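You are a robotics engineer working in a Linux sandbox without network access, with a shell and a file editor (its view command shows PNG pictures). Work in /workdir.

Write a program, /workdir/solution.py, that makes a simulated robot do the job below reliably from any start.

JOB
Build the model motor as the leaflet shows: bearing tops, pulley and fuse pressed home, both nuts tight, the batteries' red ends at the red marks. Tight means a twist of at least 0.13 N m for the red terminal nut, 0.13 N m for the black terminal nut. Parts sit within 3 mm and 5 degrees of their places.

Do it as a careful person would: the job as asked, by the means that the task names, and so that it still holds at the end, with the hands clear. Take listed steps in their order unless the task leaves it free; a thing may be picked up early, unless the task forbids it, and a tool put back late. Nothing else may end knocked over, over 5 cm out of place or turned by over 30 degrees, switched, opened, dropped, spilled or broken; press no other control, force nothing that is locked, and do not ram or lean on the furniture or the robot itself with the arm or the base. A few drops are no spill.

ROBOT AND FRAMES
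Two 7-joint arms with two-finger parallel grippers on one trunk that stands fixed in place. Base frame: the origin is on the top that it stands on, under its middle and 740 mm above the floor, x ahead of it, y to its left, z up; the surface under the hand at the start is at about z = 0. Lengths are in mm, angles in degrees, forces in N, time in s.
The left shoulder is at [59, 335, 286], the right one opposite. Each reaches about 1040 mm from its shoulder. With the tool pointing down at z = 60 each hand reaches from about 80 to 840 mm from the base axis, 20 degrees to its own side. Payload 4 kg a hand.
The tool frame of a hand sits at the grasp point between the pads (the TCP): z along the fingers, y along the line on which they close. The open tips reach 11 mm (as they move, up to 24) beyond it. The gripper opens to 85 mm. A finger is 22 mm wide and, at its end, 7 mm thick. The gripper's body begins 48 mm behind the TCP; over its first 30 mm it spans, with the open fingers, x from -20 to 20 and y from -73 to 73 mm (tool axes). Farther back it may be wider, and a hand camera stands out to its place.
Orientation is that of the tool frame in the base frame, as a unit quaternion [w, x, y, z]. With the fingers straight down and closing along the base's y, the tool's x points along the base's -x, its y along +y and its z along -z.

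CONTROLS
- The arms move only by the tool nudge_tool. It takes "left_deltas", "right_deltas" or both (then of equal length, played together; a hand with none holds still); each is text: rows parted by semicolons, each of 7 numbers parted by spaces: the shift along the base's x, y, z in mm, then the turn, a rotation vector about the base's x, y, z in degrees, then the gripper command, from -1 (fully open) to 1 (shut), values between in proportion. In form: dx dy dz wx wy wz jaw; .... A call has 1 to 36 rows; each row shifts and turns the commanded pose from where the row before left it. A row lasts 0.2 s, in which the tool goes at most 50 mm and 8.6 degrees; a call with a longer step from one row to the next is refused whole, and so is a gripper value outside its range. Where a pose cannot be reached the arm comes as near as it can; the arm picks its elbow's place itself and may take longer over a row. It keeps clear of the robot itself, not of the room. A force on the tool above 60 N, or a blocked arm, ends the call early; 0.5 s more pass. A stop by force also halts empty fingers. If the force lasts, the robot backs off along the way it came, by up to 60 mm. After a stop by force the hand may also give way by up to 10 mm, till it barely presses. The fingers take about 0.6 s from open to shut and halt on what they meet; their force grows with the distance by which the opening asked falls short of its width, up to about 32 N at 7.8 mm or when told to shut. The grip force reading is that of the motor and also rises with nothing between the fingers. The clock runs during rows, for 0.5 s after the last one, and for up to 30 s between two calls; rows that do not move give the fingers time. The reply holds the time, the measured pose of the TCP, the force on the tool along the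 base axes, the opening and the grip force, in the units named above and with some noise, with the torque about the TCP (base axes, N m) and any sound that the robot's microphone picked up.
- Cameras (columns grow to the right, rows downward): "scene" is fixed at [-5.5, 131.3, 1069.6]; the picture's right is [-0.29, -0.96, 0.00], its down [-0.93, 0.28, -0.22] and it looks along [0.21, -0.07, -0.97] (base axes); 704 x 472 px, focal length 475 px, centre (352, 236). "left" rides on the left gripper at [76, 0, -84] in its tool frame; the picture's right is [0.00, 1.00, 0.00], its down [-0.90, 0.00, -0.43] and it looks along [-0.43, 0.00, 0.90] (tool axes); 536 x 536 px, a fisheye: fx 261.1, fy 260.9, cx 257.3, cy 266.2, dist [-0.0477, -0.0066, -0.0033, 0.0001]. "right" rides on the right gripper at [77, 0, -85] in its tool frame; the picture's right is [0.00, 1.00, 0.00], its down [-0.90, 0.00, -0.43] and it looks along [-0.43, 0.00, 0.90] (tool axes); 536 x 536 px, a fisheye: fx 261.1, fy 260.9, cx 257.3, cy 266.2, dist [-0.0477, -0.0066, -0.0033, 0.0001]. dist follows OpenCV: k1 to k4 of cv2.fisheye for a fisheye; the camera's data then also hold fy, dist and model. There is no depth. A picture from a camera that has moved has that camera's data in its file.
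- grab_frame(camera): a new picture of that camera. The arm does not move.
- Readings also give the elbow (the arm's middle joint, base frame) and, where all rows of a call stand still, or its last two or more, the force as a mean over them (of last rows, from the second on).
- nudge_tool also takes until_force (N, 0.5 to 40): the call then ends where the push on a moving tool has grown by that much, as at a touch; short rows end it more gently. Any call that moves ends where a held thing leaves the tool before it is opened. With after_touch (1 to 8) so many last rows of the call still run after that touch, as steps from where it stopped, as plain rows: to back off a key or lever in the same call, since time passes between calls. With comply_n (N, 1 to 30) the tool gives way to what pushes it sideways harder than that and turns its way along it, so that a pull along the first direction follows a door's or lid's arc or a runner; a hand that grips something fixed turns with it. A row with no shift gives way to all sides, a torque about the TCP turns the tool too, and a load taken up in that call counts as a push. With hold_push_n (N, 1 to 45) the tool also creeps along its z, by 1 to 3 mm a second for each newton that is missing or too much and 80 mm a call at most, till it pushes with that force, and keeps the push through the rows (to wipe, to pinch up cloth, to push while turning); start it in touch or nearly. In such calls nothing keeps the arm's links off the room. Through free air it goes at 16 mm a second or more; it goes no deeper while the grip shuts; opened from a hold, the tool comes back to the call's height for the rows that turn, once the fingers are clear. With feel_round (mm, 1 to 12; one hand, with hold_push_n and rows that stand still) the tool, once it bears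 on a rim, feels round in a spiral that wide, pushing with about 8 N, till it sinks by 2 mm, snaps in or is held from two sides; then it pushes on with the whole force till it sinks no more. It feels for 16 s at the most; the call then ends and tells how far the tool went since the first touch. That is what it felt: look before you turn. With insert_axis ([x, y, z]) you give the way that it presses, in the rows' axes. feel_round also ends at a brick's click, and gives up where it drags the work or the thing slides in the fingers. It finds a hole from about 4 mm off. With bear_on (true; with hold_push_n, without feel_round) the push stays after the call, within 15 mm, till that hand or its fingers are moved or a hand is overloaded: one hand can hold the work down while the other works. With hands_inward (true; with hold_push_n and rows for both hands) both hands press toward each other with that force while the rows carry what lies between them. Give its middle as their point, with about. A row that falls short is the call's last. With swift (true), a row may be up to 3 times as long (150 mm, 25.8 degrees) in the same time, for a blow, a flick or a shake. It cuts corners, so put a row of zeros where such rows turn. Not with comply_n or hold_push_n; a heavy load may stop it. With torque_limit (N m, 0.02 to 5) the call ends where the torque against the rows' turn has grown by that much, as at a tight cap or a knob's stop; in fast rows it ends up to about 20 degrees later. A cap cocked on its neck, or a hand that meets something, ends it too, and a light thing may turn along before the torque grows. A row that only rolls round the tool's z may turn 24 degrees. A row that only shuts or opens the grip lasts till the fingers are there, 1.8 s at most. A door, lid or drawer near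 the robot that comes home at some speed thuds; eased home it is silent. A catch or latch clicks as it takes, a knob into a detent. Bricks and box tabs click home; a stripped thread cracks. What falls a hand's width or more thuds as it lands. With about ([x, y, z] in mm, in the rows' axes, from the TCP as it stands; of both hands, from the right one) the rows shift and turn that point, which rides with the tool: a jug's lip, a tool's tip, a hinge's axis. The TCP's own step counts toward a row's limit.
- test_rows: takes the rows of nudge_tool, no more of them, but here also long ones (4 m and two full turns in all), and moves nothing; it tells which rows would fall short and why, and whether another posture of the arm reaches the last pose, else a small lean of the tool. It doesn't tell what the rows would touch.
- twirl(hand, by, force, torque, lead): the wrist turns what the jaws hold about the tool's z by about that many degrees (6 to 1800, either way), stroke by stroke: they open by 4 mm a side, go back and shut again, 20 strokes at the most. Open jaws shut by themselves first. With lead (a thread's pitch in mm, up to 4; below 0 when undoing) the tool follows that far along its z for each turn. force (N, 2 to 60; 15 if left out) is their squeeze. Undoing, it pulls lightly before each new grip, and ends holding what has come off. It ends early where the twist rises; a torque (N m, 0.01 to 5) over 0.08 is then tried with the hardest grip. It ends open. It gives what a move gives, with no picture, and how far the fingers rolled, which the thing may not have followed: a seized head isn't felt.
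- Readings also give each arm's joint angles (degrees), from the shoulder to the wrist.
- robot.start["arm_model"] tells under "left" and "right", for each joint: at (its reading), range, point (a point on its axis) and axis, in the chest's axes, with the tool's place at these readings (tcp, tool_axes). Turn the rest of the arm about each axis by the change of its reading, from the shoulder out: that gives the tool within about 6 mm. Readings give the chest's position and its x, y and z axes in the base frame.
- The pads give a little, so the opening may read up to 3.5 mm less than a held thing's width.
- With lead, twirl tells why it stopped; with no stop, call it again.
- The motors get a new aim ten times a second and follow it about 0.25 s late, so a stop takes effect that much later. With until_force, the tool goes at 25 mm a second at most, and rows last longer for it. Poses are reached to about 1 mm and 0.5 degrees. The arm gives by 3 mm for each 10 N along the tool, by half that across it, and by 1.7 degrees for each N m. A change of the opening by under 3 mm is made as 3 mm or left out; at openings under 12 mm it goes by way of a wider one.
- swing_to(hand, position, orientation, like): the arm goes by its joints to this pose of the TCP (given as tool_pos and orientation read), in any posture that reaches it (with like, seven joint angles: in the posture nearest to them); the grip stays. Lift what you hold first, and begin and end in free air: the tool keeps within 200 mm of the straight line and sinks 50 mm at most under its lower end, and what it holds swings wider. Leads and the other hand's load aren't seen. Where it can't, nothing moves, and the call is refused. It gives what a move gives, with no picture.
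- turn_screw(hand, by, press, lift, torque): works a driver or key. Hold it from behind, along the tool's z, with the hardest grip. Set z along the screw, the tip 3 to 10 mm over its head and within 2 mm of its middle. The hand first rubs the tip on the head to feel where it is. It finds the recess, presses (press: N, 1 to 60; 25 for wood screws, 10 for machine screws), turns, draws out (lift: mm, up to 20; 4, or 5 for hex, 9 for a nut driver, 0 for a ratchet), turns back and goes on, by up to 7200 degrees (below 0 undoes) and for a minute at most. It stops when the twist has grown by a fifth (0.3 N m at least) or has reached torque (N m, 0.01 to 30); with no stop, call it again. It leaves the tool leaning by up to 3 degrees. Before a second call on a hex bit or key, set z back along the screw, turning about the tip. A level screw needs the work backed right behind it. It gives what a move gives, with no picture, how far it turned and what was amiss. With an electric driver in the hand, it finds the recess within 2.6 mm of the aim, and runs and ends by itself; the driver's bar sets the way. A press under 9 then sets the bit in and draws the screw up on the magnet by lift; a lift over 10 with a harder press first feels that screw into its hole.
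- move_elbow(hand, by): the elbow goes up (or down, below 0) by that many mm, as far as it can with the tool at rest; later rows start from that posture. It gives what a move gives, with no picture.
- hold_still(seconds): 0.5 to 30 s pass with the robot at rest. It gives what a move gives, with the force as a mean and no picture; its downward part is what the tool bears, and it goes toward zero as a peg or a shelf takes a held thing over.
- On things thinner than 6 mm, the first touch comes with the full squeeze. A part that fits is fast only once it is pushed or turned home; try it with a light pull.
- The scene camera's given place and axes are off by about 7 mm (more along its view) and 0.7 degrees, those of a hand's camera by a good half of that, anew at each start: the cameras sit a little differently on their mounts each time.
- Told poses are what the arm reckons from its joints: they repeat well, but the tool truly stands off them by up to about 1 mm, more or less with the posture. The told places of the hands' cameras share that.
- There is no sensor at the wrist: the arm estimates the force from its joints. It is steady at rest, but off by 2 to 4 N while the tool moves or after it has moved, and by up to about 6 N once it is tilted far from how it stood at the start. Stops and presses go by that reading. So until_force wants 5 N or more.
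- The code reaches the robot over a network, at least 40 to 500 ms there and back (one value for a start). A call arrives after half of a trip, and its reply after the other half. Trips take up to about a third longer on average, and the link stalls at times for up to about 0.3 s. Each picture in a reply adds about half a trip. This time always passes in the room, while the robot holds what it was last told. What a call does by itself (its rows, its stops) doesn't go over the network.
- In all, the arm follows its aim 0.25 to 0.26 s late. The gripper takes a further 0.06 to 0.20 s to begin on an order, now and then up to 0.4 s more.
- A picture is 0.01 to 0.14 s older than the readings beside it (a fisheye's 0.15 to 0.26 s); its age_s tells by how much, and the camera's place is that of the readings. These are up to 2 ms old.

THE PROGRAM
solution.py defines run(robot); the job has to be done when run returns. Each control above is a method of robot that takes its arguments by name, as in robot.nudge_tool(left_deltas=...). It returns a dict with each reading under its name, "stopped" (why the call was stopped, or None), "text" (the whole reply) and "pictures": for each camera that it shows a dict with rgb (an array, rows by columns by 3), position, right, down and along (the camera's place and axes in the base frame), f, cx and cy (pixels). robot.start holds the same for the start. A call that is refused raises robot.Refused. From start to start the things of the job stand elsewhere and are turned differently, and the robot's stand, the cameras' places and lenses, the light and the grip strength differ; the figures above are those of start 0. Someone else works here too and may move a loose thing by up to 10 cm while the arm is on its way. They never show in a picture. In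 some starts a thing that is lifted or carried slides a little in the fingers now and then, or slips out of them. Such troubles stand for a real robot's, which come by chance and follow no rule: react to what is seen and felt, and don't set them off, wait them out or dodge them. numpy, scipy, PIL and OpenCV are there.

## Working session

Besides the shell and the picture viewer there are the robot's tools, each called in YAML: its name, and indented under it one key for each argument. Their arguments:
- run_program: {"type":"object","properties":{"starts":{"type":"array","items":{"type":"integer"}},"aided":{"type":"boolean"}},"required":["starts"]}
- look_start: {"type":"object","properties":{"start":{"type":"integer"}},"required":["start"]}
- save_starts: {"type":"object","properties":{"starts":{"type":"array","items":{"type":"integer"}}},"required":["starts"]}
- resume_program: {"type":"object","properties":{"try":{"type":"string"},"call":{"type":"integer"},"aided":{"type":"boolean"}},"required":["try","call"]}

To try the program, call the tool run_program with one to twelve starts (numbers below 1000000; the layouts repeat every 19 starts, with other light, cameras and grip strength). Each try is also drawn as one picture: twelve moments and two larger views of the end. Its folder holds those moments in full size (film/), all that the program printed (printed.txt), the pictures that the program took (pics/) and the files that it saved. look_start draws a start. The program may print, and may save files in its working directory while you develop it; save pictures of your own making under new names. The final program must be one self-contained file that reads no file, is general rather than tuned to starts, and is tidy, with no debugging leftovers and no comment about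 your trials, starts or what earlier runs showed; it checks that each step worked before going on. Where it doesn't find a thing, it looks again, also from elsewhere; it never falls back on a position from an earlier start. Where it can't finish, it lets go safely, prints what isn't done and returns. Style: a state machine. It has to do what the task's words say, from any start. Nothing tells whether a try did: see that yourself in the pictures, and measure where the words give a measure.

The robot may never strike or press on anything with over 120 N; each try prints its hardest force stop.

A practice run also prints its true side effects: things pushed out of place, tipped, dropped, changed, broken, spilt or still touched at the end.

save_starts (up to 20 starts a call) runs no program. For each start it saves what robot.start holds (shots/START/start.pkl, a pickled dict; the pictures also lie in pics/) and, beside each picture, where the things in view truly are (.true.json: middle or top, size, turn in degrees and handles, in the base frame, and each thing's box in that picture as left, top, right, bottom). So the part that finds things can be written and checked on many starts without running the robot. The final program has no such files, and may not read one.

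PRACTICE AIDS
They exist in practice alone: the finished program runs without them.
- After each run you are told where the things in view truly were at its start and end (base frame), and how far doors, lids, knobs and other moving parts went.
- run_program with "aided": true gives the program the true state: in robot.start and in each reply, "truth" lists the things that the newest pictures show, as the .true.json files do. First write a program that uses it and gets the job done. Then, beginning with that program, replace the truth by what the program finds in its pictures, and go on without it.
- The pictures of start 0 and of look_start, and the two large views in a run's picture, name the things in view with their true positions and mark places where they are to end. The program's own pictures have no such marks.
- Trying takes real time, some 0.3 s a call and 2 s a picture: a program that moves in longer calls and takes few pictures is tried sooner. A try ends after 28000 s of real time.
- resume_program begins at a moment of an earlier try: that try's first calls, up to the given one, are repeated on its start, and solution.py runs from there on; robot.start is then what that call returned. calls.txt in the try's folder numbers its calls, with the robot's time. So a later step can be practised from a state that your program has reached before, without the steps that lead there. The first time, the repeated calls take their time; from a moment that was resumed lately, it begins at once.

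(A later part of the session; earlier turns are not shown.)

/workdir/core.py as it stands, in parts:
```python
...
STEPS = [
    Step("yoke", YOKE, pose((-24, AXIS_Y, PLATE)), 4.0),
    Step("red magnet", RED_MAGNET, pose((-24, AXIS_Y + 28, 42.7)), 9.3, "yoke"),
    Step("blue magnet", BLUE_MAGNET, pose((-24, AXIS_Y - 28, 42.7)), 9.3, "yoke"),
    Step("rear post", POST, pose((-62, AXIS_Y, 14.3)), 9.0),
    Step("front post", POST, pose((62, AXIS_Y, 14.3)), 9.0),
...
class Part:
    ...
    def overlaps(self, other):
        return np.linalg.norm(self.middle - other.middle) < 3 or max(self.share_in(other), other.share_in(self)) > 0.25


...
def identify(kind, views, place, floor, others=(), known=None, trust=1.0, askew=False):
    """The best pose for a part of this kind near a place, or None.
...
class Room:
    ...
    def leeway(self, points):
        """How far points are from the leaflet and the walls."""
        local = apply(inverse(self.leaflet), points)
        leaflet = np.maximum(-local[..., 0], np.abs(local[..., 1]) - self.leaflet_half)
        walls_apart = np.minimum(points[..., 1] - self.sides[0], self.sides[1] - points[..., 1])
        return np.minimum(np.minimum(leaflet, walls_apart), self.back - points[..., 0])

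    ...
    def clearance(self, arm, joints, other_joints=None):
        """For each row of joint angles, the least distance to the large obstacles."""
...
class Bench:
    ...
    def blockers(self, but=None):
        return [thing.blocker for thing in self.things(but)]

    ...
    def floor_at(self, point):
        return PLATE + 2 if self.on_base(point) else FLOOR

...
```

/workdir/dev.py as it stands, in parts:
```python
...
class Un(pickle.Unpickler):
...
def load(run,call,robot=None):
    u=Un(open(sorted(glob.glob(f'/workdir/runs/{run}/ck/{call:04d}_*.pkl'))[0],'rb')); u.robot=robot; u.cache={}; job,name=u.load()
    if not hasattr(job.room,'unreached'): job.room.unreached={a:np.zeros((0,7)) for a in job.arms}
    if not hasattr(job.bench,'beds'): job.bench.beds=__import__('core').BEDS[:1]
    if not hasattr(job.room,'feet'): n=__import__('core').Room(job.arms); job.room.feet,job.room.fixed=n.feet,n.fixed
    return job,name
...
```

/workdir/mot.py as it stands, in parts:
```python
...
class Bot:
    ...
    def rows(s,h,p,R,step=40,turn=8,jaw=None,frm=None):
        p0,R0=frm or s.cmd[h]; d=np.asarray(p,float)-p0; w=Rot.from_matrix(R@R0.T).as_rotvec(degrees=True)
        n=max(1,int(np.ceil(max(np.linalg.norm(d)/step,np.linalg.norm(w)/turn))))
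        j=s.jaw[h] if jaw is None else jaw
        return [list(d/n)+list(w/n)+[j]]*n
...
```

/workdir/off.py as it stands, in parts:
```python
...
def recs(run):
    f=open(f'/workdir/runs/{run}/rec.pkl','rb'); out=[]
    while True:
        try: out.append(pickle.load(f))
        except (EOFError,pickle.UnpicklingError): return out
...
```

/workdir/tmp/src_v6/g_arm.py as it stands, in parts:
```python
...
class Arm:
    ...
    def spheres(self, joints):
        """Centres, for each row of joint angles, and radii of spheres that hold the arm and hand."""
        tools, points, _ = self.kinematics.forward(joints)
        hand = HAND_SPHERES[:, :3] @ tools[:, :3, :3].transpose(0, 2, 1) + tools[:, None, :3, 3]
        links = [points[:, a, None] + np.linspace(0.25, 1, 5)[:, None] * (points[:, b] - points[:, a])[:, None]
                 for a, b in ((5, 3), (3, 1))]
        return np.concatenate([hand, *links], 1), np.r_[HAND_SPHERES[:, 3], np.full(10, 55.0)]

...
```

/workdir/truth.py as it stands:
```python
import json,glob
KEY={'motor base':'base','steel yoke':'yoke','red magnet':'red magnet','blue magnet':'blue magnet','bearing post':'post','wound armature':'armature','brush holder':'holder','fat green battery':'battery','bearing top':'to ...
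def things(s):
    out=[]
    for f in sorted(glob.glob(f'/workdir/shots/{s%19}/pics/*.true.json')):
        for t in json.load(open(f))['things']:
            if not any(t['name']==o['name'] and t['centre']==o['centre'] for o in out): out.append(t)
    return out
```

```bash
cd /workdir && cat > tmp/wall.py <<'EOF'
from off import *
import dev
R={x[3]:x for x in recs('056_start165') if len(x)>3}
job,_=dev.load('056_start165',1132); arm=job.arms[1]
for n in range(1119,1139):
    name,k,r,_=R[n]
    if 'right_joint angles' in r:
        c,rad=arm.spheres(np.array([r['right_joint angles']]))
        print(n,name,np.round(r['right_tool_pos']),np.round(r['right_joint angles']),r['right_elbow'],'minx %.0f'%(c[0,:,0]-rad).min(),r.get('stopped'), k.get('like'))
# least x reached in earlier runs
out=[]
for f in sorted(glob.glob('/workdir/runs/05[256]_*/rec.pkl')+glob.glob('/workdir/runs/049_*/rec.pkl')):
    run=f.split('/')[-2]; rs=[x[2] for x in recs(run) if len(x)>3 and 'left_elbow' in x[2]]
    for a in job.arms:
        q=np.array([r[a.name+'_joint angles'] for r in rs]); c,rad=a.spheres(q); m=(c[:,:,0]-rad).min(1); out.append((round(m.min()),run,a.name,min(r[a.name+'_elbow'][0] for r in rs)))
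print(sorted(out)[:16])
EOF
./py tmp/wall.py; sed -n 1,75p src/g_arm.py
```

```text
1119 nudge_tool [-14. 233. 175.] [ 92.  55. -47.  67.  61.  93.  46.] [55.1, 11.9, 531.0] minx -216 None None
1120 swing_to [ 90. 130. 188.] [ 78.  40. -34.  82.  36.  83.  69.] [122.0, -67.0, 609.0] minx -58 None [78.29730525121626, 40.210507517378176, -33.90981518436005, 82.589690393008, 35.82650448995401, 82.41126424169308, 69.15076308435427]
1121 swing_to [155. 210. 204.] [ 58.  40.  -6.  78. -32.  70. 117.] [208.1, -100.9, 607.1] minx 10 None [59.81966261380318, 40.153680677852, -3.3411613463348684, 77.95915002554602, -33.535467131735004, 70.90579294714695, 118.11139528192786]
1122 swing_to [105. 217. 143.] [ 58.  48.  -1.  90. -58.  67. 134.] [228.9, -64.1, 564.9] minx 10 None [60.73479893191766, 48.46363133895902, 3.1405282922386197, 89.49685804824544, -59.85569951162528, 69.41393126400037, 135.24736903239008]
1123 nudge_tool [105. 217.  54.] [ 58.  58.  -2.  89. -60.  62. 143.] [256.9, -31.0, 506.9] minx 10 None None
1124 hold_still [105. 218.  53.] [ 58.  58.  -2.  89. -60.  62. 143.] [255.9, -29.8, 506.0] minx 10 None None
1126 nudge_tool [105. 218.  53.] [ 58.  58.  -2.  89. -60.  62. 143.] [255.9, -29.8, 506.0] minx 10 None None
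1127 nudge_tool [ 94. 222.  44.] [ 58.  59.  -3.  90. -61.  60. 143.] [253.9, -25.0, 500.1] minx 10 None None
1128 nudge_tool [ 72. 232.  26.] [ 61.  61.  -3.  89. -64.  58. 144.] [244.9, -11.0, 488.2] minx 10 None None
1129 nudge_tool [ 72. 232.  27.] [ 61.  61.  -3.  89. -64.  58. 144.] [244.9, -11.0, 488.2] minx 10 None None
1130 hold_still [ 72. 232.  27.] [ 61.  61.  -3.  89. -64.  58. 144.] [244.9, -11.0, 488.2] minx 10 None None
1132 nudge_tool [ 72. 232.  51.] [ 61.  58.  -4.  90. -63.  59. 142.] [240.1, -20.1, 506.0] minx 10 None None
1133 nudge_tool [ 72. 231. 147.] [ 61.  48.  -2.  90. -59.  64. 132.] [214.2, -59.2, 568.0] minx 10 None None
1134 swing_to [ 340. -270.  426.] [-93.  17. -75. 101. -34.  92. 110.] [42.9, -445.0, 690.1] minx -12 None [-93.43477396388084, 17.30333070890538, -75.66343473706856, 100.57832528360927, -33.17386509623006, 92.12380351857063, 109.83507700457461]
1135 swing_to [ 387. -290.  237.] [-80.  55. -81. 114.   2.  55.  90.] [110.9, -668.7, 530.0] minx -0 stopped (right hand): the arm was blocked (upper arm on something outside); the commanded pose is now the measured one [-35.27322249440782, 74.77426436678924, -82.60243980207815, 118.66597430839761, 63.023565400187344, 25.062272503293624, 20.71254649854204]
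1136 swing_to [159.  70. 147.] [ 51.  53.  -5.  78. -28.  93. 149.] [274.0, -70.9, 539.0] minx 9 None [53.90024232129415, 52.87155145439419, -0.0642594274128985, 77.86491801293951, -29.96064504593413, 94.1569475576077, 151.44559827298627]
1137 hold_still [159.  70. 147.] [ 51.  53.  -5.  78. -28.  93. 149.] [274.0, -70.9, 539.0] minx 9 None None
[(-275, '056_start164', 'left', -219.8), (-216, '056_start165', 'right', -22.0), (-206, '055_start157', 'right', -10.9), (-158, '056_start170', 'left', 48.9), (-157, '055_start173', 'left', 31.0), (-145, '049_start139', 'right', 48.9), (-143, '049_start154', 'left', 28.9), (-131, '052_start145', 'right', 44.2), (-112, '055_start158', 'right', 49.8), (-110, '049_start155', 'right', -54.9), (-110, '056_start174', 'right', -54.9), (-108, '056_start169', 'right', -54.0), (-107, '056_start174', 'left', -51.9), (-93, '055_start147', 'right', 8.1), (-83, '055_start156', 'right', -27.9), (-82, '049_start137', 'right', -26.9)]


# ---------------------------------------------------------------------------
# The hands and arms
# ---------------------------------------------------------------------------

class Trouble(Exception):
    """A move or a check has failed; the state machine decides what to do about it."""


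class Refusal(Trouble):
    """The robot would not make a move, and nothing has moved."""


class Overreach(Trouble):
    """The arm could not follow a move to its end."""


FULL_OPENING = 85.0
PAD_LENGTH, PAD_HALF_WIDTH = 37.5, 11.0
TOUCH, FEEL, PRESS = 6.0, 8.0, 28.0
TIGHT, PITCH = 0.19, 1.0
NOTHING = np.zeros((0, 3))

# The foot of the scene camera's mast, with the plate that juts out over it.
MAST_FOOT = Shape([Cylinder(2, (0, 45), 53, "dark"), Box((-35, 35), (-28, 28), (45, 88), "dark"),
                   Box((-40, 74), (-25, 25), (88, 105), "dark")], 5)

# Spheres (x, y, z, radius) that hold a hand and its wrist, in the tool frame.
HAND_SPHERES = np.array(
    [(0, s * y, z, r) for s in BOTH for y, z, r in ((18, 8, 22), (38, -30, 28), (48, -70, 28))]
    + [(0, 0, -80, 42), (-44, 0, -105, 28), (82, 0, -100, 32), (58, 20, -160, 36), (58, -20, -160, 36)]
    + [(0, 0, z, 48) for z in (-130, -175, -220, -265, -310)], float)


def fingertip(width):
    """How far the fingertips reach beyond the TCP at a given opening."""
    return np.sqrt(55 ** 2 - ((width - 13) / 2) ** 2) - 30.9


@lru_cache(None)
def hand_boxes(width):
    """Low and high corners of the boxes that hold the half of a hand on the tool's +y side."""
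    tip, y = fingertip(width), width / 2
    return np.array([
        [(-11, y, tip - PAD_LENGTH), (11, y + 7.5, tip)],
        [(-11, y, tip - 40), (11, y + 13, tip - 7)],
        [(-14, y, tip - 55), (14, y + 20, tip - 38)],
        [(-14.5, y, tip - 60), (14.5, y + 32, tip - 44)],
        [(-20, y, -50), (20, y / 2 + 51, tip - 56)],
        [(-21, 0, -97), (21, 75, -48)],
        [(-42, 0, -190), (42, 44, -94)],
        [(-61, 0, -130), (-30, 23, -78)],
        [(40, 0, -132), (108, 25, -73)],
        [(35, 0, -192), (92, 48, -122)]])


@lru_cache(None)
def hand_shape(width):
    """The part of a hand that its own camera sees."""
    return Shape([Box((a[0], b[0]), (s * a[1], s * b[1]), (a[2], b[2]), "hand")
                  for a, b in hand_boxes(width)[:6] for s in BOTH])


@lru_cache(None)
def hand_corners(width):
    half = np.vstack([corners(*box) for box in hand_boxes(width)])
    return np.vstack([half, half * (1, -1, 1)])


def hand_clearance(tool, width, points):
    """The least distance between the hand and any of the points."""
    local = apply(inverse(tool), points)
    local[:, 1] = np.abs(local[:, 1])
    least = np.inf
```

```bash
cd /workdir && ./lg 056_start168 0 300 'inhand|colour|steady|first|stop |base|hold|==' | cut -c1-260 | head -40; ./lg 056_start168 300 570 'inhand|colour|steady|first|stop |base|hold|== [^t]' | cut -c1-260 | head -60
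```

```text
81 search 2.5 []
81 search 2.5 []
92 search 2.5 []
92 search 2.5 []
92 stock [] ['bearing post']
104 search 2.5 []
104 stock [] ['bearing post']
121 search 2.5 []
121 stock [] ['bearing post']
139 search 2.5 []
139 stock [] ['bearing post']
149 search 2.5 []
149 stock [] ['bearing post']
160 search 2.5 []
160 stock [] ['bearing post']
172 search 2.5 []
172 stock [] ['bearing post']
189 search 2.5 []
189 stock [] ['bearing post']
205 search 2.5 []
205 stock [] ['bearing post']
211 refind (0.68, ([431.7, 127. , 26.8]), ([1.6, 2.4]), 3.8)
211 plan left 0.66 17.5 31 [0, 0] [ 0. 29.6 39.1] 
218 refind (0.56, ([432.5, 127.5, 28.2]), ([1.2, 0.1]), 5.6)
222 closed 17.6 17.49 [-1.6 0.1 -0.9]
224 grasp 0.6 [ 0.56 -0.16 -0.06]
233 lined [-0.19 -0.51 -0.46]
234 short -0.1 of 4.0 [ 0.33 -0.13]
248 check yoke [(0.66, 0.4), (0.67, 1.0), (0.64, 0.8), (0.63, 0.8), (0.55, 2.7), (0.65, 0.8), (0.41, 8.6)] [-0. 0.3 -0.2]
255 refind (0.89, ([416.6, 67.2, 15.8]), ([1.8, 1.2]), 0.8)
255 plan right 0.76 34.0 48 [0, 0] [ 0. -8.4 37.9] 
261 refind (0.86, ([416.1, 66.8, 15.5]), ([1. , 0.7]), 0.3)
265 closed 34.1 34.0 [ 0.2 -1.3 -1.1]
267 grasp 0.75 [-0.29 -0.14 0.01]
276 lined [-0.85 0.66 -0.61]
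277 short -0.2 of 9.3 [0.25 0.4 ]
287 check red magnet [(0.67, 0.5), (0.63, 3.8), (0.74, 4.1), (0.61, 4.3)] [-0.2 0.3 0. ]
293 refind (0.6, ([ 366.6, -322.9, 40.2]), ([ 7.6, 10.3]), 22.8)
293 plan right 2.71 10.0 24 [51, 38] [-8.5 0. 37.7] STAGE
301 refind (0.5, ([ 367.7, -323.2, 38.9]), ([3. , 4.5]), 21.1)
305 closed 14.1 10.0 [-0.8 0.3 -0.6]
307 TROUBLE the fingers did not close on the part
308 == take_stock blue magnet
308 stock [] ['bearing post']
319 search 2.5 []
319 search 16.0 []
319 stock [] ['bearing post']
336 search 2.5 []
336 search 16.0 []
336 stock [] ['bearing post']
354 search 2.5 []
354 search 16.0 []
354 stock [] ['bearing post']
364 search 2.5 []
364 search 16.0 []
364 stock [] ['bearing post']
376 search 2.5 []
376 search 16.0 []
376 stock [] ['bearing post']
388 search 2.5 []
388 search 16.0 []
388 stock [] ['bearing post']
405 search 2.5 []
405 search 16.0 []
405 stock [] ['bearing post']
422 search 2.5 []
422 search 16.0 []
422 stock [] ['bearing post']
429 refind (0.48, ([ 366.5, -327.7, 20. ]), ([35.6, 89.5]), 4.9)
429 plan right 1.1 34.0 48 [7, 8] [ 0. 6.6 39.4] 
437 refind (0.48, ([ 366.3, -326.8, 25.9]), ([25.6, 89.6]), 8.7)
437 plan right 2.8 10.0 24 [37, 52] [-14.6 0. 39.4] STAGE
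442 refind (0.52, ([ 366.6, -326.6, 25.7]), ([0.6, 1.6]), 8.4)
446 closed 14.3 10.0 [-0.3 -0.5 -0.6]
448 TROUBLE the fingers did not close on the part
449 == take_stock blue magnet
449 stock [] ['bearing post']
460 search 2.5 []
460 search 16.0 []
460 stock [] ['bearing post']
475 search 2.5 []
475 search 16.0 []
475 stock [] ['bearing post']
492 search 2.5 []
492 search 16.0 []
492 stock [] ['bearing post']
502 search 2.5 []
502 search 16.0 []
502 stock [] ['bearing post']
513 search 2.5 []
513 search 16.0 []
513 stock [] ['bearing post']
525 search 2.5 []
525 search 16.0 []
525 stock [] ['bearing post']
543 search 2.5 []
543 search 16.0 []
543 stock [] ['bearing post']
559 search 2.5 []
```

```bash
cd /workdir && cat > tmp/wall2.py <<'EOF'
from off import *
import dev
job,_=dev.load('056_start165',1132); arm=job.arms[1]; room=job.room
print(room.sides,room.back)
a=np.array([-93.43, 17.3, -75.66, 100.58, -33.17, 92.12, 109.84]); b=np.array([-35.27, 74.77, -82.6, 118.67, 63.02, 25.06, 20.71])
P=np.linspace(a,b,9); c,rad=arm.spheres(P); print(np.round((c[:,:,1]-rad).min(1)), np.round(room.clearance(arm,P)))
c,rad=arm.spheres(np.array([[-80,55,-81,114,2,55,90.]])); print(np.round(np.c_[c[0],rad][:14]))
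for f in sorted(glob.glob('/workdir/runs/05[256]_*/rec.pkl')+glob.glob('/workdir/runs/049_*/rec.pkl')+glob.glob('/workdir/runs/046_*/rec.pkl')+glob.glob('/workdir/runs/038_*/rec.pkl'),key=lambda f:int(f.split('/')[-2].split('start')[1])%19):
    run=f.split('/')[-2]; rs=[x[2] for x in recs(run) if len(x)>3 and 'left_elbow' in x[2]]
    call=sorted(int(os.path.basename(g)[:4]) for g in glob.glob(f'/workdir/runs/{run}/ck/*.pkl'))[3]; j,_=dev.load(run,call); o=[]
    for a in job.arms:
        q=np.array([r[a.name+'_joint angles'] for r in rs]); c,rad=a.spheres(q); o.append(round((a.side*c[:,:,1]+rad).max()))
    print(int(run.split('start')[1])%19,run,np.round(j.room.sides),round(j.room.back),np.round(j.room.leaflet[:2,3]),o)
EOF
./py tmp/wall2.py
```

```text
[np.float64(-721.0), np.float64(581.0)] 737.0
[-565. -562. -599. -634. -659. -671. -669. -654. -627.] [156. 159. 122.  87.  62.  50.  52.  58.  81.]
[[ 372. -285.  234.   22.]
 [ 350. -314.  257.   28.]
 [ 338. -345.  281.   28.]
 [ 408. -287.  234.   22.]
 [ 426. -318.  257.   28.]
 [ 434. -350.  281.   28.]
 [ 386. -355.  288.   42.]
 [ 383. -402.  268.   28.]
 [ 388. -321.  365.   32.]
 [ 404. -384.  382.   36.]
 [ 364. -382.  382.   36.]
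 [ 383. -395.  318.   48.]
 [ 381. -430.  346.   48.]
 [ 379. -466.  373.   48.]]
0 055_start152 [-617.  601.] 729 [524.   8.] [547, 563]
0 056_start171 [-617.  669.] 733 [524.   8.] [547, 563]
0 046_start133 [-621.  673.] 737 [524.   8.] [639, 603]
1 055_start172 [-621.  609.] 737 [528.   8.] [547, 547]
1 049_start153 [-625.  673.] 737 [528.   0.] [547, 547]
1 046_start134 [-621.  613.] 745 [532.   0.] [546, 547]
2 055_start173 [-570.  721.] 677 [484.  52.] [607, 547]
2 049_start154 [-570.  721.] 677 [484.  52.] [607, 547]
2 046_start135 [-570.  725.] 677 [484.  52.] [614, 547]
3 056_start174 [-905.  570.] 725 [ 524. -272.] [547, 817]
3 049_start155 [-921.  570.] 737 [ 520. -264.] [547, 819]
3 046_start136 [-921.  570.] 717 [ 524. -256.] [546, 754]
4 055_start156 [-673.  625.] 689 [480. -64.] [547, 606]
4 049_start137 [-673.  625.] 681 [476. -64.] [547, 606]
5 055_start157 [-621.  605.] 737 [532.  28.] [547, 547]
5 049_start138 [-621.  581.] 729 [532.  28.] [546, 547]
6 055_start158 [-673.  629.] 677 [480.   8.] [594, 621]
6 049_start139 [-673.  629.] 685 [480.  12.] [547, 634]
7 055_start159 [-721.  577.] 737 [516. -88.] [547, 606]
7 049_start140 [-709.  577.] 737 [516. -84.] [547, 580]
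8 052_start141 [-769.  570.] 729 [ 520. -156.] [546, 656]
8 056_start160 [-753.  570.] 725 [ 520. -156.] [546, 657]
8 038_start122 [-757.  570.] 725 [ 520. -156.] [547, 614]
9 052_start142 [-621.  677.] 725 [516.  60.] [547, 548]
9 056_start161 [-621.  665.] 725 [516.  60.] [546, 547]
9 038_start123 [-621.  673.] 737 [516.  60.] [546, 547]
10 056_start162 [-621.  673.] 729 [528.  72.] [547, 547]
10 052_start143 [-617.  589.] 741 [524.  68.] [547, 547]
10 038_start124 [-621.  673.] 721 [524.  60.] [547, 547]
11 056_start163 [-673.  621.] 689 [460. -20.] [592, 653]
11 052_start144 [-673.  625.] 677 [460. -20.] [589, 606]
11 038_start125 [-669.  625.] 673 [460. -20.] [596, 610]
12 052_start145 [-570.  605.] 745 [524.  68.] [569, 547]
12 056_start164 [-570.  573.] 725 [524.  72.] [546, 547]
12 038_start126 [-570.  593.] 725 [524.  76.] [577, 547]
13 052_start146 [-705.  581.] 733 [512.  -8.] [546, 690]
13 056_start165 [-721.  581.] 737 [516.   0.] [547, 724]
13 038_start127 [-721.  577.] 737 [516.   0.] [547, 658]
14 055_start147 [-673.  629.] 677 [488. -28.] [557, 664]
14 056_start166 [-673.  629.] 697 [488. -28.] [582, 635]
14 038_start128 [-669.  629.] 677 [488. -28.] [547, 607]
15 052_start186 [-621.  673.] 677 [464.  64.] [624, 567]
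15 049_start167 [-617.  673.] 673 [464.  60.] [614, 569]
15 046_start148 [-621.  681.] 685 [468.  64.] [624, 568]
15 038_start129 [-621.  577.] 677 [468.  64.] [547, 568]
16 056_start168 [-721.  573.] 729 [ 520. -144.] [547, 668]
16 055_start149 [-721.  577.] 725 [ 520. -140.] [547, 607]
16 046_start130 [-721.  581.] 741 [ 520. -136.] [548, 662]
17 055_start150 [-673.  625.] 681 [464. -80.] [557, 636]
17 056_start169 [-673.  629.] 685 [464. -80.] [547, 634]
17 046_start131 [-673.  629.] 685 [468. -84.] [547, 636]
18 052_start151 [-621.  677.] 725 [524.  36.] [547, 547]
18 056_start170 [-621.  585.] 725 [524.  40.] [547, 547]
18 046_start132 [-621.  593.] 725 [524.  40.] [547, 547]
```

View /workdir/runs/056_start165/film.png

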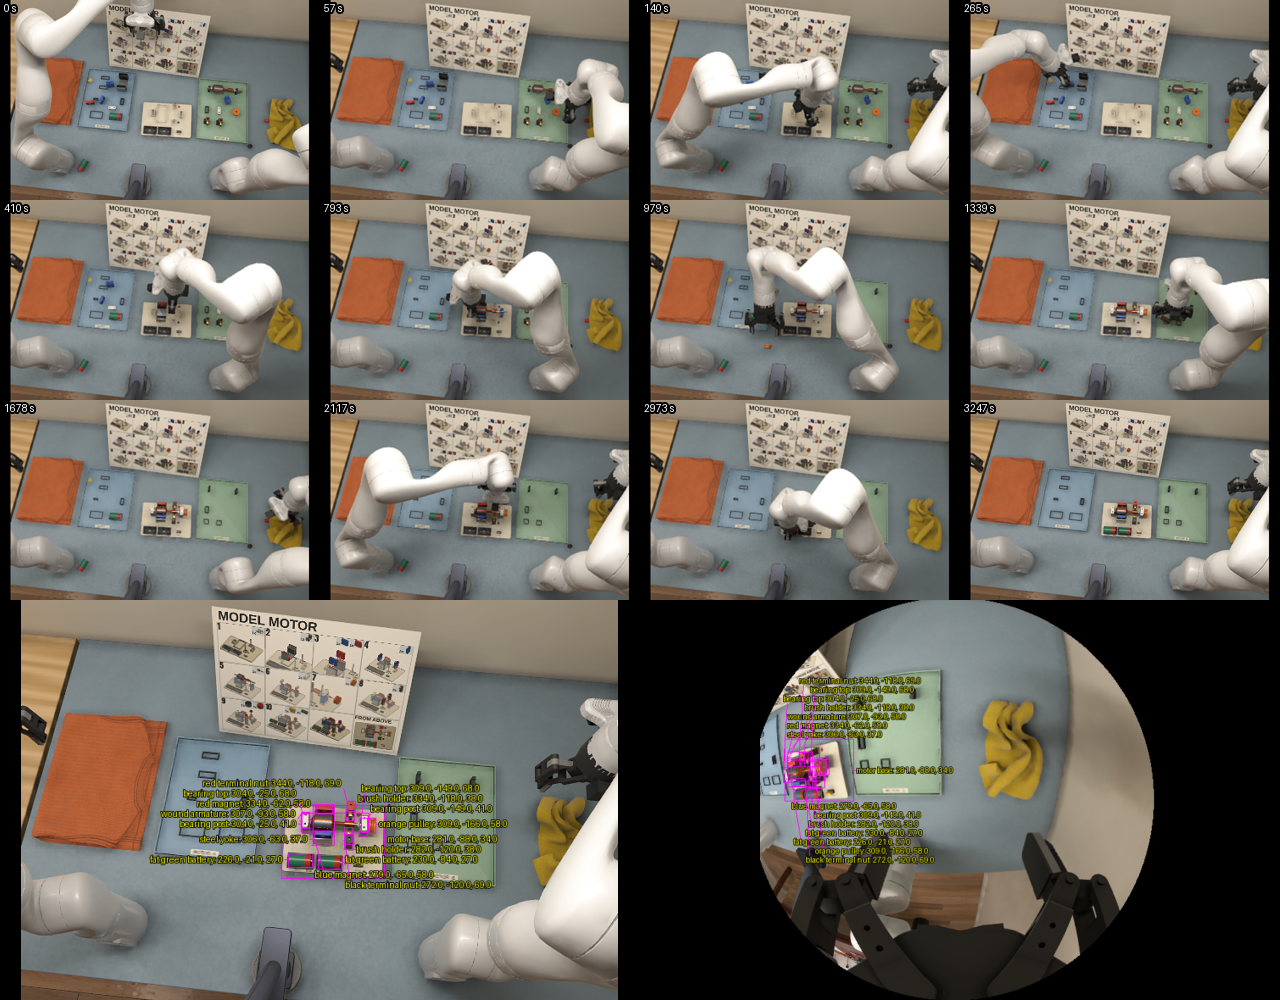

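```bash
cd /workdir && cat > tmp/sw.py <<'EOF'
from off import *
n=0; devs=[]
for f in sorted(sum((glob.glob('/workdir/runs/%s_*/rec.pkl'%p) for p in ('036','038','046','049','052','055','056')),[])):
    run=f.split('/')[-2]; last=None
    for x in recs(run):
        if len(x)<4: continue
        name,k,r,c=x
        if name=='swing_to' and last is not None:
            h=k['hand']; a=np.array(last[h+'_joint angles']); b=np.array(k['like']); q=np.array(r[h+'_joint angles']); n+=1
            d=np.abs(q-b).max(); dt=r['time_s']-last['time_s']
            if r.get('stopped'):
                t=(q-a)@(b-a)/((b-a)@(b-a)); print('STOP',run,c,'t %.2f off'%t,np.round(q-a-t*(b-a)),'span',np.abs(b-a).max().round(),r['stopped'][:60])
            else:
                devs.append(d)
                if d>12: print('DEV',run,c,np.round(a),np.round(b),np.round(q-b))
        if 'left_elbow' in r: last=r
print(n,np.percentile(devs,[50,90,99,99.9]))
EOF
./py tmp/sw.py > tmp/sw.txt; grep -c DEV tmp/sw.txt; grep STOP tmp/sw.txt | cut -c1-150 | head -40; grep DEV tmp/sw.txt | cut -c1-170 | head -30; tail -1 tmp/sw.txt; sed -n 130,195p src/g_arm.py
```

```text
318
STOP 036_start116 950 t 0.57 off [ 0. -0. -2.  0.  1. -1. -1.] span 79.0 stopped (right hand): the held thing left the tool; the comm
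STOP 038_start123 391 t 0.41 off [-7. -3. -5.  8. -4. -9.  5.] span 195.0 stopped (left hand): the held thing left the tool; the comma
STOP 038_start125 488 t 0.11 off [ 3. -2. -2.  0.  3. -3. -1.] span 89.0 stopped (right hand): the held thing left the tool; the comm
STOP 038_start125 676 t 0.54 off [-1.  0. -1.  0.  1. -0. -1.] span 95.0 stopped (left hand): the held thing left the tool; the comma
STOP 038_start125 771 t 0.51 off [ 12.  -8.   2.  12.  12. -20.  -4.] span 312.0 stopped (right hand): the held thing left the tool; the comm
STOP 038_start126 142 t 0.00 off [ 0.  0. -0.  0.  0. -0. -0.] span 196.0 stopped (left hand): the held thing left the tool; the comma
STOP 038_start128 315 t 0.52 off [ 0.  0. -0. -0.  0.  1. -0.] span 49.0 stopped (right hand): the held thing left the tool; the comm
STOP 038_start128 840 t 0.67 off [-0.  0. -1. -0.  1.  0. -1.] span 72.0 stopped (left hand): the held thing left the tool; the comma
STOP 046_start131 568 t 0.85 off [-0. -1.  0.  1. -2. -1.  1.] span 76.0 stopped (right hand): the held thing left the tool; the comm
STOP 046_start132 419 t 0.23 off [-2. -6. -1.  4.  0. -7.  2.] span 83.0 stopped (right hand): the held thing left the tool; the comm
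STOP 049_start155 901 t 0.35 off [-0.  0. -1. -0.  0.  0. -1.] span 65.0 stopped (right hand): the held thing left the tool; the comm
STOP 049_start167 1096 t 0.21 off [-1. -0. -2.  0.  2. -0. -0.] span 262.0 stopped (left hand): the held thing left the tool; the comma
STOP 049_start167 1136 t 0.73 off [-3.  0. -3.  0.  2.  0. -2.] span 67.0 stopped (left hand): the held thing left the tool; the comma
STOP 052_start141 292 t 1.00 off [ 1. -0.  1.  0. -1. -0.  0.] span 219.0 stopped (right hand): the held thing left the tool; the comm
STOP 052_start146 875 t 0.23 off [-4.  1. -3. -2. -5.  3.  5.] span 106.0 stopped (left hand): the held thing left the tool; the comma
STOP 055_start157 1152 t 0.41 off [ 0. -0.  1.  0. -1. -0.  0.] span 106.0 stopped (right hand): the held thing left the tool; the comm
STOP 056_start165 553 t 0.37 off [ -1.  -5.  -1.  11.   1. -13.  -5.] span 195.0 stopped (left hand): the held thing left the tool; the comma
STOP 056_start165 1135 t 0.38 off [ -9.  16.  -3.   7.  -1. -12.  14.] span 97.0 stopped (right hand): the arm was blocked (upper arm on some
STOP 056_start166 624 t 0.27 off [-0.  0. -0.  0.  0.  0. -0.] span 63.0 stopped (right hand): the held thing left the tool; the comm
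STOP 056_start166 891 t 0.88 off [ 0.  0.  0.  0.  0.  0. -0.] span 28.0 stopped (left hand): the held thing left the tool; the comma
STOP 056_start166 939 t 0.04 off [ 1. -0.  1.  0. -1. -0.  0.] span 180.0 stopped (left hand): the held thing left the tool; the comma
DEV 036_start104 303 [  37.   22.    1.  114.  -16.   38. -114.] [-28.  -1.   0. 103.  -0.  78.  28.] [12. -0. 12.  0.  0. -0. -1.]
DEV 036_start104 736 [ 46.  25.  -0. 106.  13.  42. 124.] [-28.  -1.   0. 103.   0.  78.  28.] [13. -0. 13.  0.  0. -0.  0.]
DEV 036_start104 803 [ 39.  12.   2. 100.   3.  64. -13.] [-28.  -1.   0. 103.   0.  78.  28.] [14. -0. 14.  1.  0. -0. -0.]
DEV 036_start104 882 [ 39.  12.   2. 100.   2.  64. -11.] [-28.  -1.   0. 103.   0.  78.  28.] [15. -1. 15.  1.  0. -0. -0.]
DEV 036_start104 905 [  73.   21.    3.  116.   -1.   44. -111.] [-28.  -1.   0. 103.  -0.  78.  28.] [13. -0. 13.  0.  0.  0. -1.]
DEV 036_start104 1104 [  82.   26.   43.  114.  -34.   39. -139.] [-28.  -1.   0. 103.   0.  78.  28.] [17. -1. 17.  1.  0. -0. -0.]
DEV 036_start105 121 [ 43.  23.  -3. 114.  17.  36. 121.] [-28.  -1.   0. 103.   0.  78.  28.] [15. -0. 15.  0.  0.  0. -0.]
DEV 036_start105 197 [  79.   32.   36.  102.  -30.   43. -149.] [-28.  -1.   0. 103.   0.  78.  28.] [18. -1. 17.  0.  0. -0. -0.]
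DEV 036_start106 243 [ 21.  15.   1.  97. -20.  70. -23.] [-28.  -1.   0. 103.  -0.  78.  28.] [14. -1. 14.  0.  0.  0. -0.]
DEV 036_start106 419 [ 20.  15.   0.  97. -20.  70. -23.] [-28.  -1.   0. 103.  -0.  78.  28.] [15. -0. 14.  0.  0. -0. -1.]
DEV 036_start106 465 [79. 32.  1. 96. -1. 52. 73.] [-28.  -1.   0. 103.  -0.  78.  28.] [14. -0. 14.  0.  0.  0. -0.]
DEV 036_start106 618 [ 20.  15.   0.  97. -20.  70. -23.] [-28.  -1.   0. 103.  -0.  78.  28.] [15. -1. 15.  0.  0. -0. -0.]
DEV 036_start109 102 [24. 18. -1. 89.  9. 69. 93.] [-28.  -1.   0. 103.   0.  78.  28.] [13. -1. 13.  1.  0. -0. -0.]
DEV 036_start109 141 [  58.   23.    1.  115.  -13.   33. -137.] [-28.  -1.   0. 103.   0.  78.  28.] [17. -1. 16.  1.  1. -0. -1.]
DEV 036_start109 221 [ 62.  19.  -0. 117.  12.  34. 138.] [-28.  -1.   0. 103.   0.  78.  28.] [15. -0. 15.  0.  0.  0. -0.]
DEV 036_start109 259 [ 60.  24.   1. 110. -17.  47. -78.] [-28.  -1.   0. 103.   0.  78.  28.] [15. -1. 15.  1.  0. -0. -1.]
DEV 036_start109 436 [  6.  14.  -0. 130.  14.  45.  43.] [-28.  -1.   0. 103.   0.  78.  28.] [13. -0. 12.  0.  0.  0. -1.]
DEV 036_start109 679 [-21.  -1.   7. 103.   0.  78.  28.] [ 5.  1. 11. 97. -4. 83. 26.] [-14.   1. -15.  -1.   0.   0.  -1.]
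DEV 036_start109 887 [ 38.  19.   0. 119.   0.  42. -68.] [-28.  -1.   0. 103.   0.  78.  28.] [15. -0. 15.  0.  0.  0. -1.]
DEV 036_start110 151 [ 20.  15.  -0.  97. -20.  70. -23.] [-28.  -1.   0. 103.   0.  78.  28.] [15. -1. 14.  1.  0. -0. -1.]
DEV 036_start110 169 [25. 14. -1. 93.  1. 72. 64.] [-28.  -1.   0. 103.   0.  78.  28.] [12. -1. 12.  1.  0. -0. -0.]
DEV 036_start110 312 [ 56.  31.  -2.  96. -10.  60. -51.] [-28.  -1.   0. 103.   0.  78.  28.] [13. -0. 13.  0.  0.  0. -0.]
DEV 036_start110 350 [ 38.  15.  -3. 127.   1.  38.  18.] [-28.  -1.   0. 103.   0.  78.  28.] [15. -1. 15.  0.  0.  0.  0.]
DEV 036_start110 790 [ 65.  22.   2. 112.  -1.  46. -93.] [-28.  -1.   0. 103.   0.  78.  28.] [16. -1. 16.  1.  0. -0. -0.]
DEV 036_start115 116 [ 58.  20.   1. 118.  -1.  42. -27.] [-28.  -1.   0. 103.   0.  78.  28.] [18. -1. 17.  1.  0. -0. -1.]
DEV 036_start115 275 [ 71.  16.   1. 124.  18.  38.  95.] [-28.  -1.   0. 103.   0.  78.  28.] [18. -0. 17.  0.  0.  0. -0.]
DEV 036_start115 353 [  50.   24.    3.  110.  -14.   38. -127.] [-28.  -1.   0. 103.   0.  78.  28.] [15. -1. 15.  0.  0. -0. -1.]
DEV 036_start115 409 [ 63.  12.  -2. 128.   1.  40.  -6.] [-28.  -1.   0. 103.   0.  78.  28.] [22. -1. 21.  1.  0. -0. -0.]
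DEV 036_start115 741 [ 29.  30.   0. 101.   0.  50. 106.] [-28.  -1.   0. 103.   0.  78.  28.] [13. -0. 13.  0.  0. -0.  0.]
DEV 036_start116 2 [-1.  8. -2. 95.  6. 89. 92.] [-28.  -1.   0. 103.  -0.  78.  28.] [14. -0. 13.  0.  0. -0. -0.]
12090 [ 1.29021789  4.30697751 15.03729294 19.84634007]
        hand = HAND_SPHERES[:, :3] @ tools[:, :3, :3].transpose(0, 2, 1) + tools[:, None, :3, 3]
        links = [points[:, a, None] + np.linspace(0.25, 1, 5)[:, None] * (points[:, b] - points[:, a])[:, None]
                 for a, b in ((5, 3), (3, 1))]
        return np.concatenate([hand, *links], 1), np.r_[HAND_SPHERES[:, 3], np.full(10, 55.0)]

    def lowest(self, tool):
        """Height of the lowest point of the hand and its load."""
        return apply(tool, np.vstack([hand_corners(30), self.load]))[:, 2].min()

    def nudge(self, steps, **options):
        """Play rows of six numbers each, with the grip as it is."""
        rows = "; ".join(" ".join(f"{v:.3f}" for v in (*step, self.jaw)) for step in steps)
        return self.call("nudge_tool", **{self.name + "_deltas": rows}, **options)

    def steps_to(self, goal, pace, start=None):
        start = self.tool if start is None else start
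        distance, angle = gap(start, goal)
        count = int(min(max(distance / pace + 0.8, angle / 7 + 1), 34))
        return [np.r_[goal[:3, 3] - start[:3, 3], rotvec(goal[:3, :3] @ start[:3, :3].T)] / count] * count

    def slide(self, goal, pace=24.0):
        """Go straight to a pose through free air."""
        reply = self.nudge(self.steps_to(goal, pace))
        if not reply["stopped"] and 1.5 < gap(self.tool, goal)[0] < 35:
            reply = self.nudge(self.steps_to(goal, pace))
        self.check_arrival(reply, goal)

    def check_arrival(self, reply, goal):
        distance, angle = gap(self.tool, goal)
        if reply["stopped"]:
            raise Trouble(f"the {self.name} arm was {reply['stopped']}")
        if distance > 6 or angle > 4:
            raise Overreach(f"the {self.name} arm fell {distance:.0f} mm short")

    def probe(self, goal, pace=1.2, force=TOUCH):
        """Go slowly toward a pose; tells whether something was touched on the way."""
        return self.nudge(self.steps_to(goal, pace), until_force=force)["stopped"] is not None

    def push(self, way, force, rows, **options):
        """Bear on something that the hand already touches, for the time of some rows."""
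        self.nudge([np.zeros(6)] * rows, hold_push_n=force, insert_axis=way.tolist(), **options)

    def swing(self, goal, joints):
        x, y, z, w = Rotation.from_matrix(goal[:3, :3]).as_quat()
        reply = self.call("swing_to", hand=self.name, position=goal[:3, 3].tolist(),
                          orientation=[float(v) for v in (w, x, y, z)], like=joints.tolist())
        self.check_arrival(reply, goal)

    def open_to(self, width):
        jaw = float(np.clip(1 - 2 * width / FULL_OPENING, -1, 1))
        if jaw != self.jaw:
            self.jaw = jaw
            self.nudge([np.zeros(6)])

    def twirl(self, angle):
        """Screw a nut down by an angle; tells how far the fingers rolled and whether it resisted."""
        reply = self.call("twirl", hand=self.name, by=angle, force=15, torque=TIGHT, lead=PITCH)
        trace('twirl', reply.get("fingers rolled"), reply["stopped"], self.tool[:3, 3], self.width)
        self.jaw = 1 - 2 * self.width / FULL_OPENING
        return abs(reply.get("fingers rolled", 0.0)), "torque asked" in str(reply["stopped"])

    def look(self):
        self.call("hold_still", seconds=0.5)
        picture = self.robot.grab_frame(camera=self.name)["pictures"][self.name]
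        self.tool = camera_pose(picture) @ inverse(self.mount)
        return View(picture, self.lens, [(hand_shape(round(self.width)), self.tool, 1.0), (MAST_FOOT, pose(), 2.0)])
```

```bash
cd /workdir && cat > tmp/sw2.py <<'EOF'
from off import *
import dev
n=0; rows=[]
for f in sorted(sum((glob.glob('/workdir/runs/%s_*/rec.pkl'%p) for p in ('055','056')),[])):
    run=f.split('/')[-2]; last=None
    call=sorted(int(os.path.basename(g)[:4]) for g in glob.glob(f'/workdir/runs/{run}/ck/*.pkl'))[3]; j,_=dev.load(run,call); room=j.room
    for x in recs(run):
        if len(x)<4: continue
        name,k,r,c=x
        if name=='swing_to' and last is not None:
            h=k['hand']; arm=j.arms[h=='right']; P=np.linspace(last[h+'_joint angles'],k['like'],25); ce,ra=arm.spheres(P)
            w=(np.minimum(ce[...,1]-room.sides[0],room.sides[1]-ce[...,1])-ra).min(1); l=(room.leeway(ce)-ra).min(1)
            rows.append((w.min(),w[[0,-1]].min(),l.min(),l[[0,-1]].min(),np.ptp(P,axis=0).max()))
        if 'left_elbow' in r: last=r
A=np.array(rows); print(len(A))
for m in (50,60,75): print(m,'wall',(A[:,0]<np.minimum(m,0.7*A[:,1]-1)).sum(),(A[:,0]<np.minimum(m,0.85*A[:,1]-1)).sum(),'all',(A[:,2]<np.minimum(m,0.7*A[:,3]-1)).sum(),(A[:,2]<np.minimum(m,0.85*A[:,3]-1)).sum())
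print(np.round(A[A[:,2]<np.minimum(75,0.7*A[:,3]-1)])[:40])
EOF
./py tmp/sw2.py
```

```text
4320
50 wall 4 8 all 65 99
60 wall 4 8 all 76 124
75 wall 4 8 all 86 163
[[174. 174.  69. 152.  68.]
 [ 43.  70.  43.  70. 176.]
 [ 22.  35.  22.  35. 156.]
 [187. 187.  23.  50. 259.]
 [186. 186.  31.  69. 155.]
 [186. 186.  31.  74. 234.]
 [186. 186.  31.  69. 155.]
 [186. 186.  29.  68. 155.]
 [186. 186.  19.  57. 238.]
 [186. 186.  31.  70. 155.]
 [186. 186.  20.  62. 233.]
 [186. 186.  33.  71. 155.]
 [171. 171.  41. 132.  67.]
 [128. 128.  25.  76.  91.]
 [188. 188.  33.  86.  32.]
 [124. 124.  64. 124.  67.]
 [189. 189.  38. 113.  61.]
 [ 78.  78.  21.  78.  95.]
 [267. 267.  32. 109.  66.]
 [195. 195.  23.  58.  39.]
 [177. 177.  25.  82.  68.]
 [ 89.  89.  21.  89. 256.]
 [186. 186.  25.  65.  96.]
 [170. 170.  56. 147.  65.]
 [215. 215.  51.  75.  52.]
 [231. 231.  28.  55.  41.]
 [231. 231.  25.  53.  42.]
 [175. 175.  57. 147.  64.]
 [252. 252.  51.  80.  45.]
 [123. 123.  33.  86. 203.]
 [266. 266.  66. 149.  70.]
 [190. 190.  59. 119. 101.]
 [125. 125.  62. 122. 286.]
 [287. 287.  41.  64.  79.]
 [180. 180.  39.  69.  45.]
 [246. 246.  20.  63.  64.]
 [118. 118.  23.  74.  73.]
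 [212. 239.  21.  39. 307.]
 [231. 231.  54.  79.  20.]
 [166. 166.  39. 130.  67.]]
```

```bash
cd /workdir && cat > tmp/rival.py <<'EOF'
from off import *
import dev
for run in sys.argv[1:]:
    seen=Counter()
    for f in sorted(glob.glob(f'/workdir/runs/{run}/ck/*.pkl')):
        old=dev.view_from; dev.view_from=lambda *a:None
        u=dev.Un(open(f,'rb')); u.robot=None; u.cache={}; job,name=u.load(); dev.view_from=old
        if name!='prepare' or job.step.kind.colour not in('red','blue'): continue
        seen[job.step.name]+=1
        if seen[job.step.name]>(6 if run=='056_start168' else 1): continue
        u=dev.Un(open(f,'rb')); u.robot=None; u.cache={}; job,name=u.load()
        b=job.bench; p=job.part; o=b.blockers(p); fl=b.floor_at(p.middle)
        me=identify(p.kind,job.sights,p.middle,fl,o,p.frame)
        k=({s.kind for s in STEPS if s.kind.colour==p.kind.colour}-{p.kind}).pop(); rv=identify(k,job.sights,p.middle,fl,o)
        print(run[4:],os.path.basename(f)[:4],p.kind.name,len(job.sights),'%.2f'%me.score,k.name,rv and '%.2f'%rv.score,rv and rv.overlaps(me),'<<<<' if rv and rv.score>me.score-0.1 else '',flush=True)
EOF
./py tmp/rival.py 056_start168 056_start174 056_start163 056_start160 056_start161 056_start162 056_start164 056_start169 056_start170 > tmp/r.txt; grep -c . tmp/r.txt; grep '<<<' tmp/r.txt; grep 168 tmp/r.txt; awk '{print $3,$4,$6,$(NF-1)}' tmp/r.txt | sort | awk 'NR%3==0'
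```

```text
47
start168 0293 blue magnet 1 0.60 bearing post 0.76 True <<<<
start168 0429 blue magnet 1 0.52 bearing post 0.77 True <<<<
start168 0437 blue magnet 2 0.55 bearing post 0.74 True <<<<
start168 0564 blue magnet 1 0.62 bearing post 0.73 True <<<<
start168 0570 blue magnet 2 0.54 bearing post 0.73 True <<<<
start168 0611 blue magnet 1 0.55 bearing post 0.61 True <<<<
start162 0225 bearing post 1 0.58 blue magnet 0.52 True <<<<
start164 0217 bearing post 1 0.77 blue magnet 0.68 True <<<<
start164 0262 bearing post 1 0.59 blue magnet 0.55 True <<<<
start170 0249 bearing post 1 0.64 blue magnet 0.58 True <<<<
start168 0255 red magnet 1 0.89 red nut 0.60 True 
start168 0293 blue magnet 1 0.60 bearing post 0.76 True <<<<
start168 0429 blue magnet 1 0.52 bearing post 0.77 True <<<<
start168 0437 blue magnet 2 0.55 bearing post 0.74 True <<<<
start168 0564 blue magnet 1 0.62 bearing post 0.73 True <<<<
start168 0570 blue magnet 2 0.54 bearing post 0.73 True <<<<
start168 0611 blue magnet 1 0.55 bearing post 0.61 True <<<<
bearing post 0.64 0.41
bearing post 0.68 0.57
bearing post 0.73 0.55
bearing post 0.76 0.58
bearing post 0.77 True
blue magnet 0.54 True
blue magnet 0.60 True
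blue magnet 0.82 0.42
blue magnet 0.88 0.31
blue magnet 0.89 0.48
red magnet 0.87 0.53
red magnet 0.89 0.60
red magnet 0.90 0.62
red nut 0.86 0.34
red nut 0.90 0.24
```

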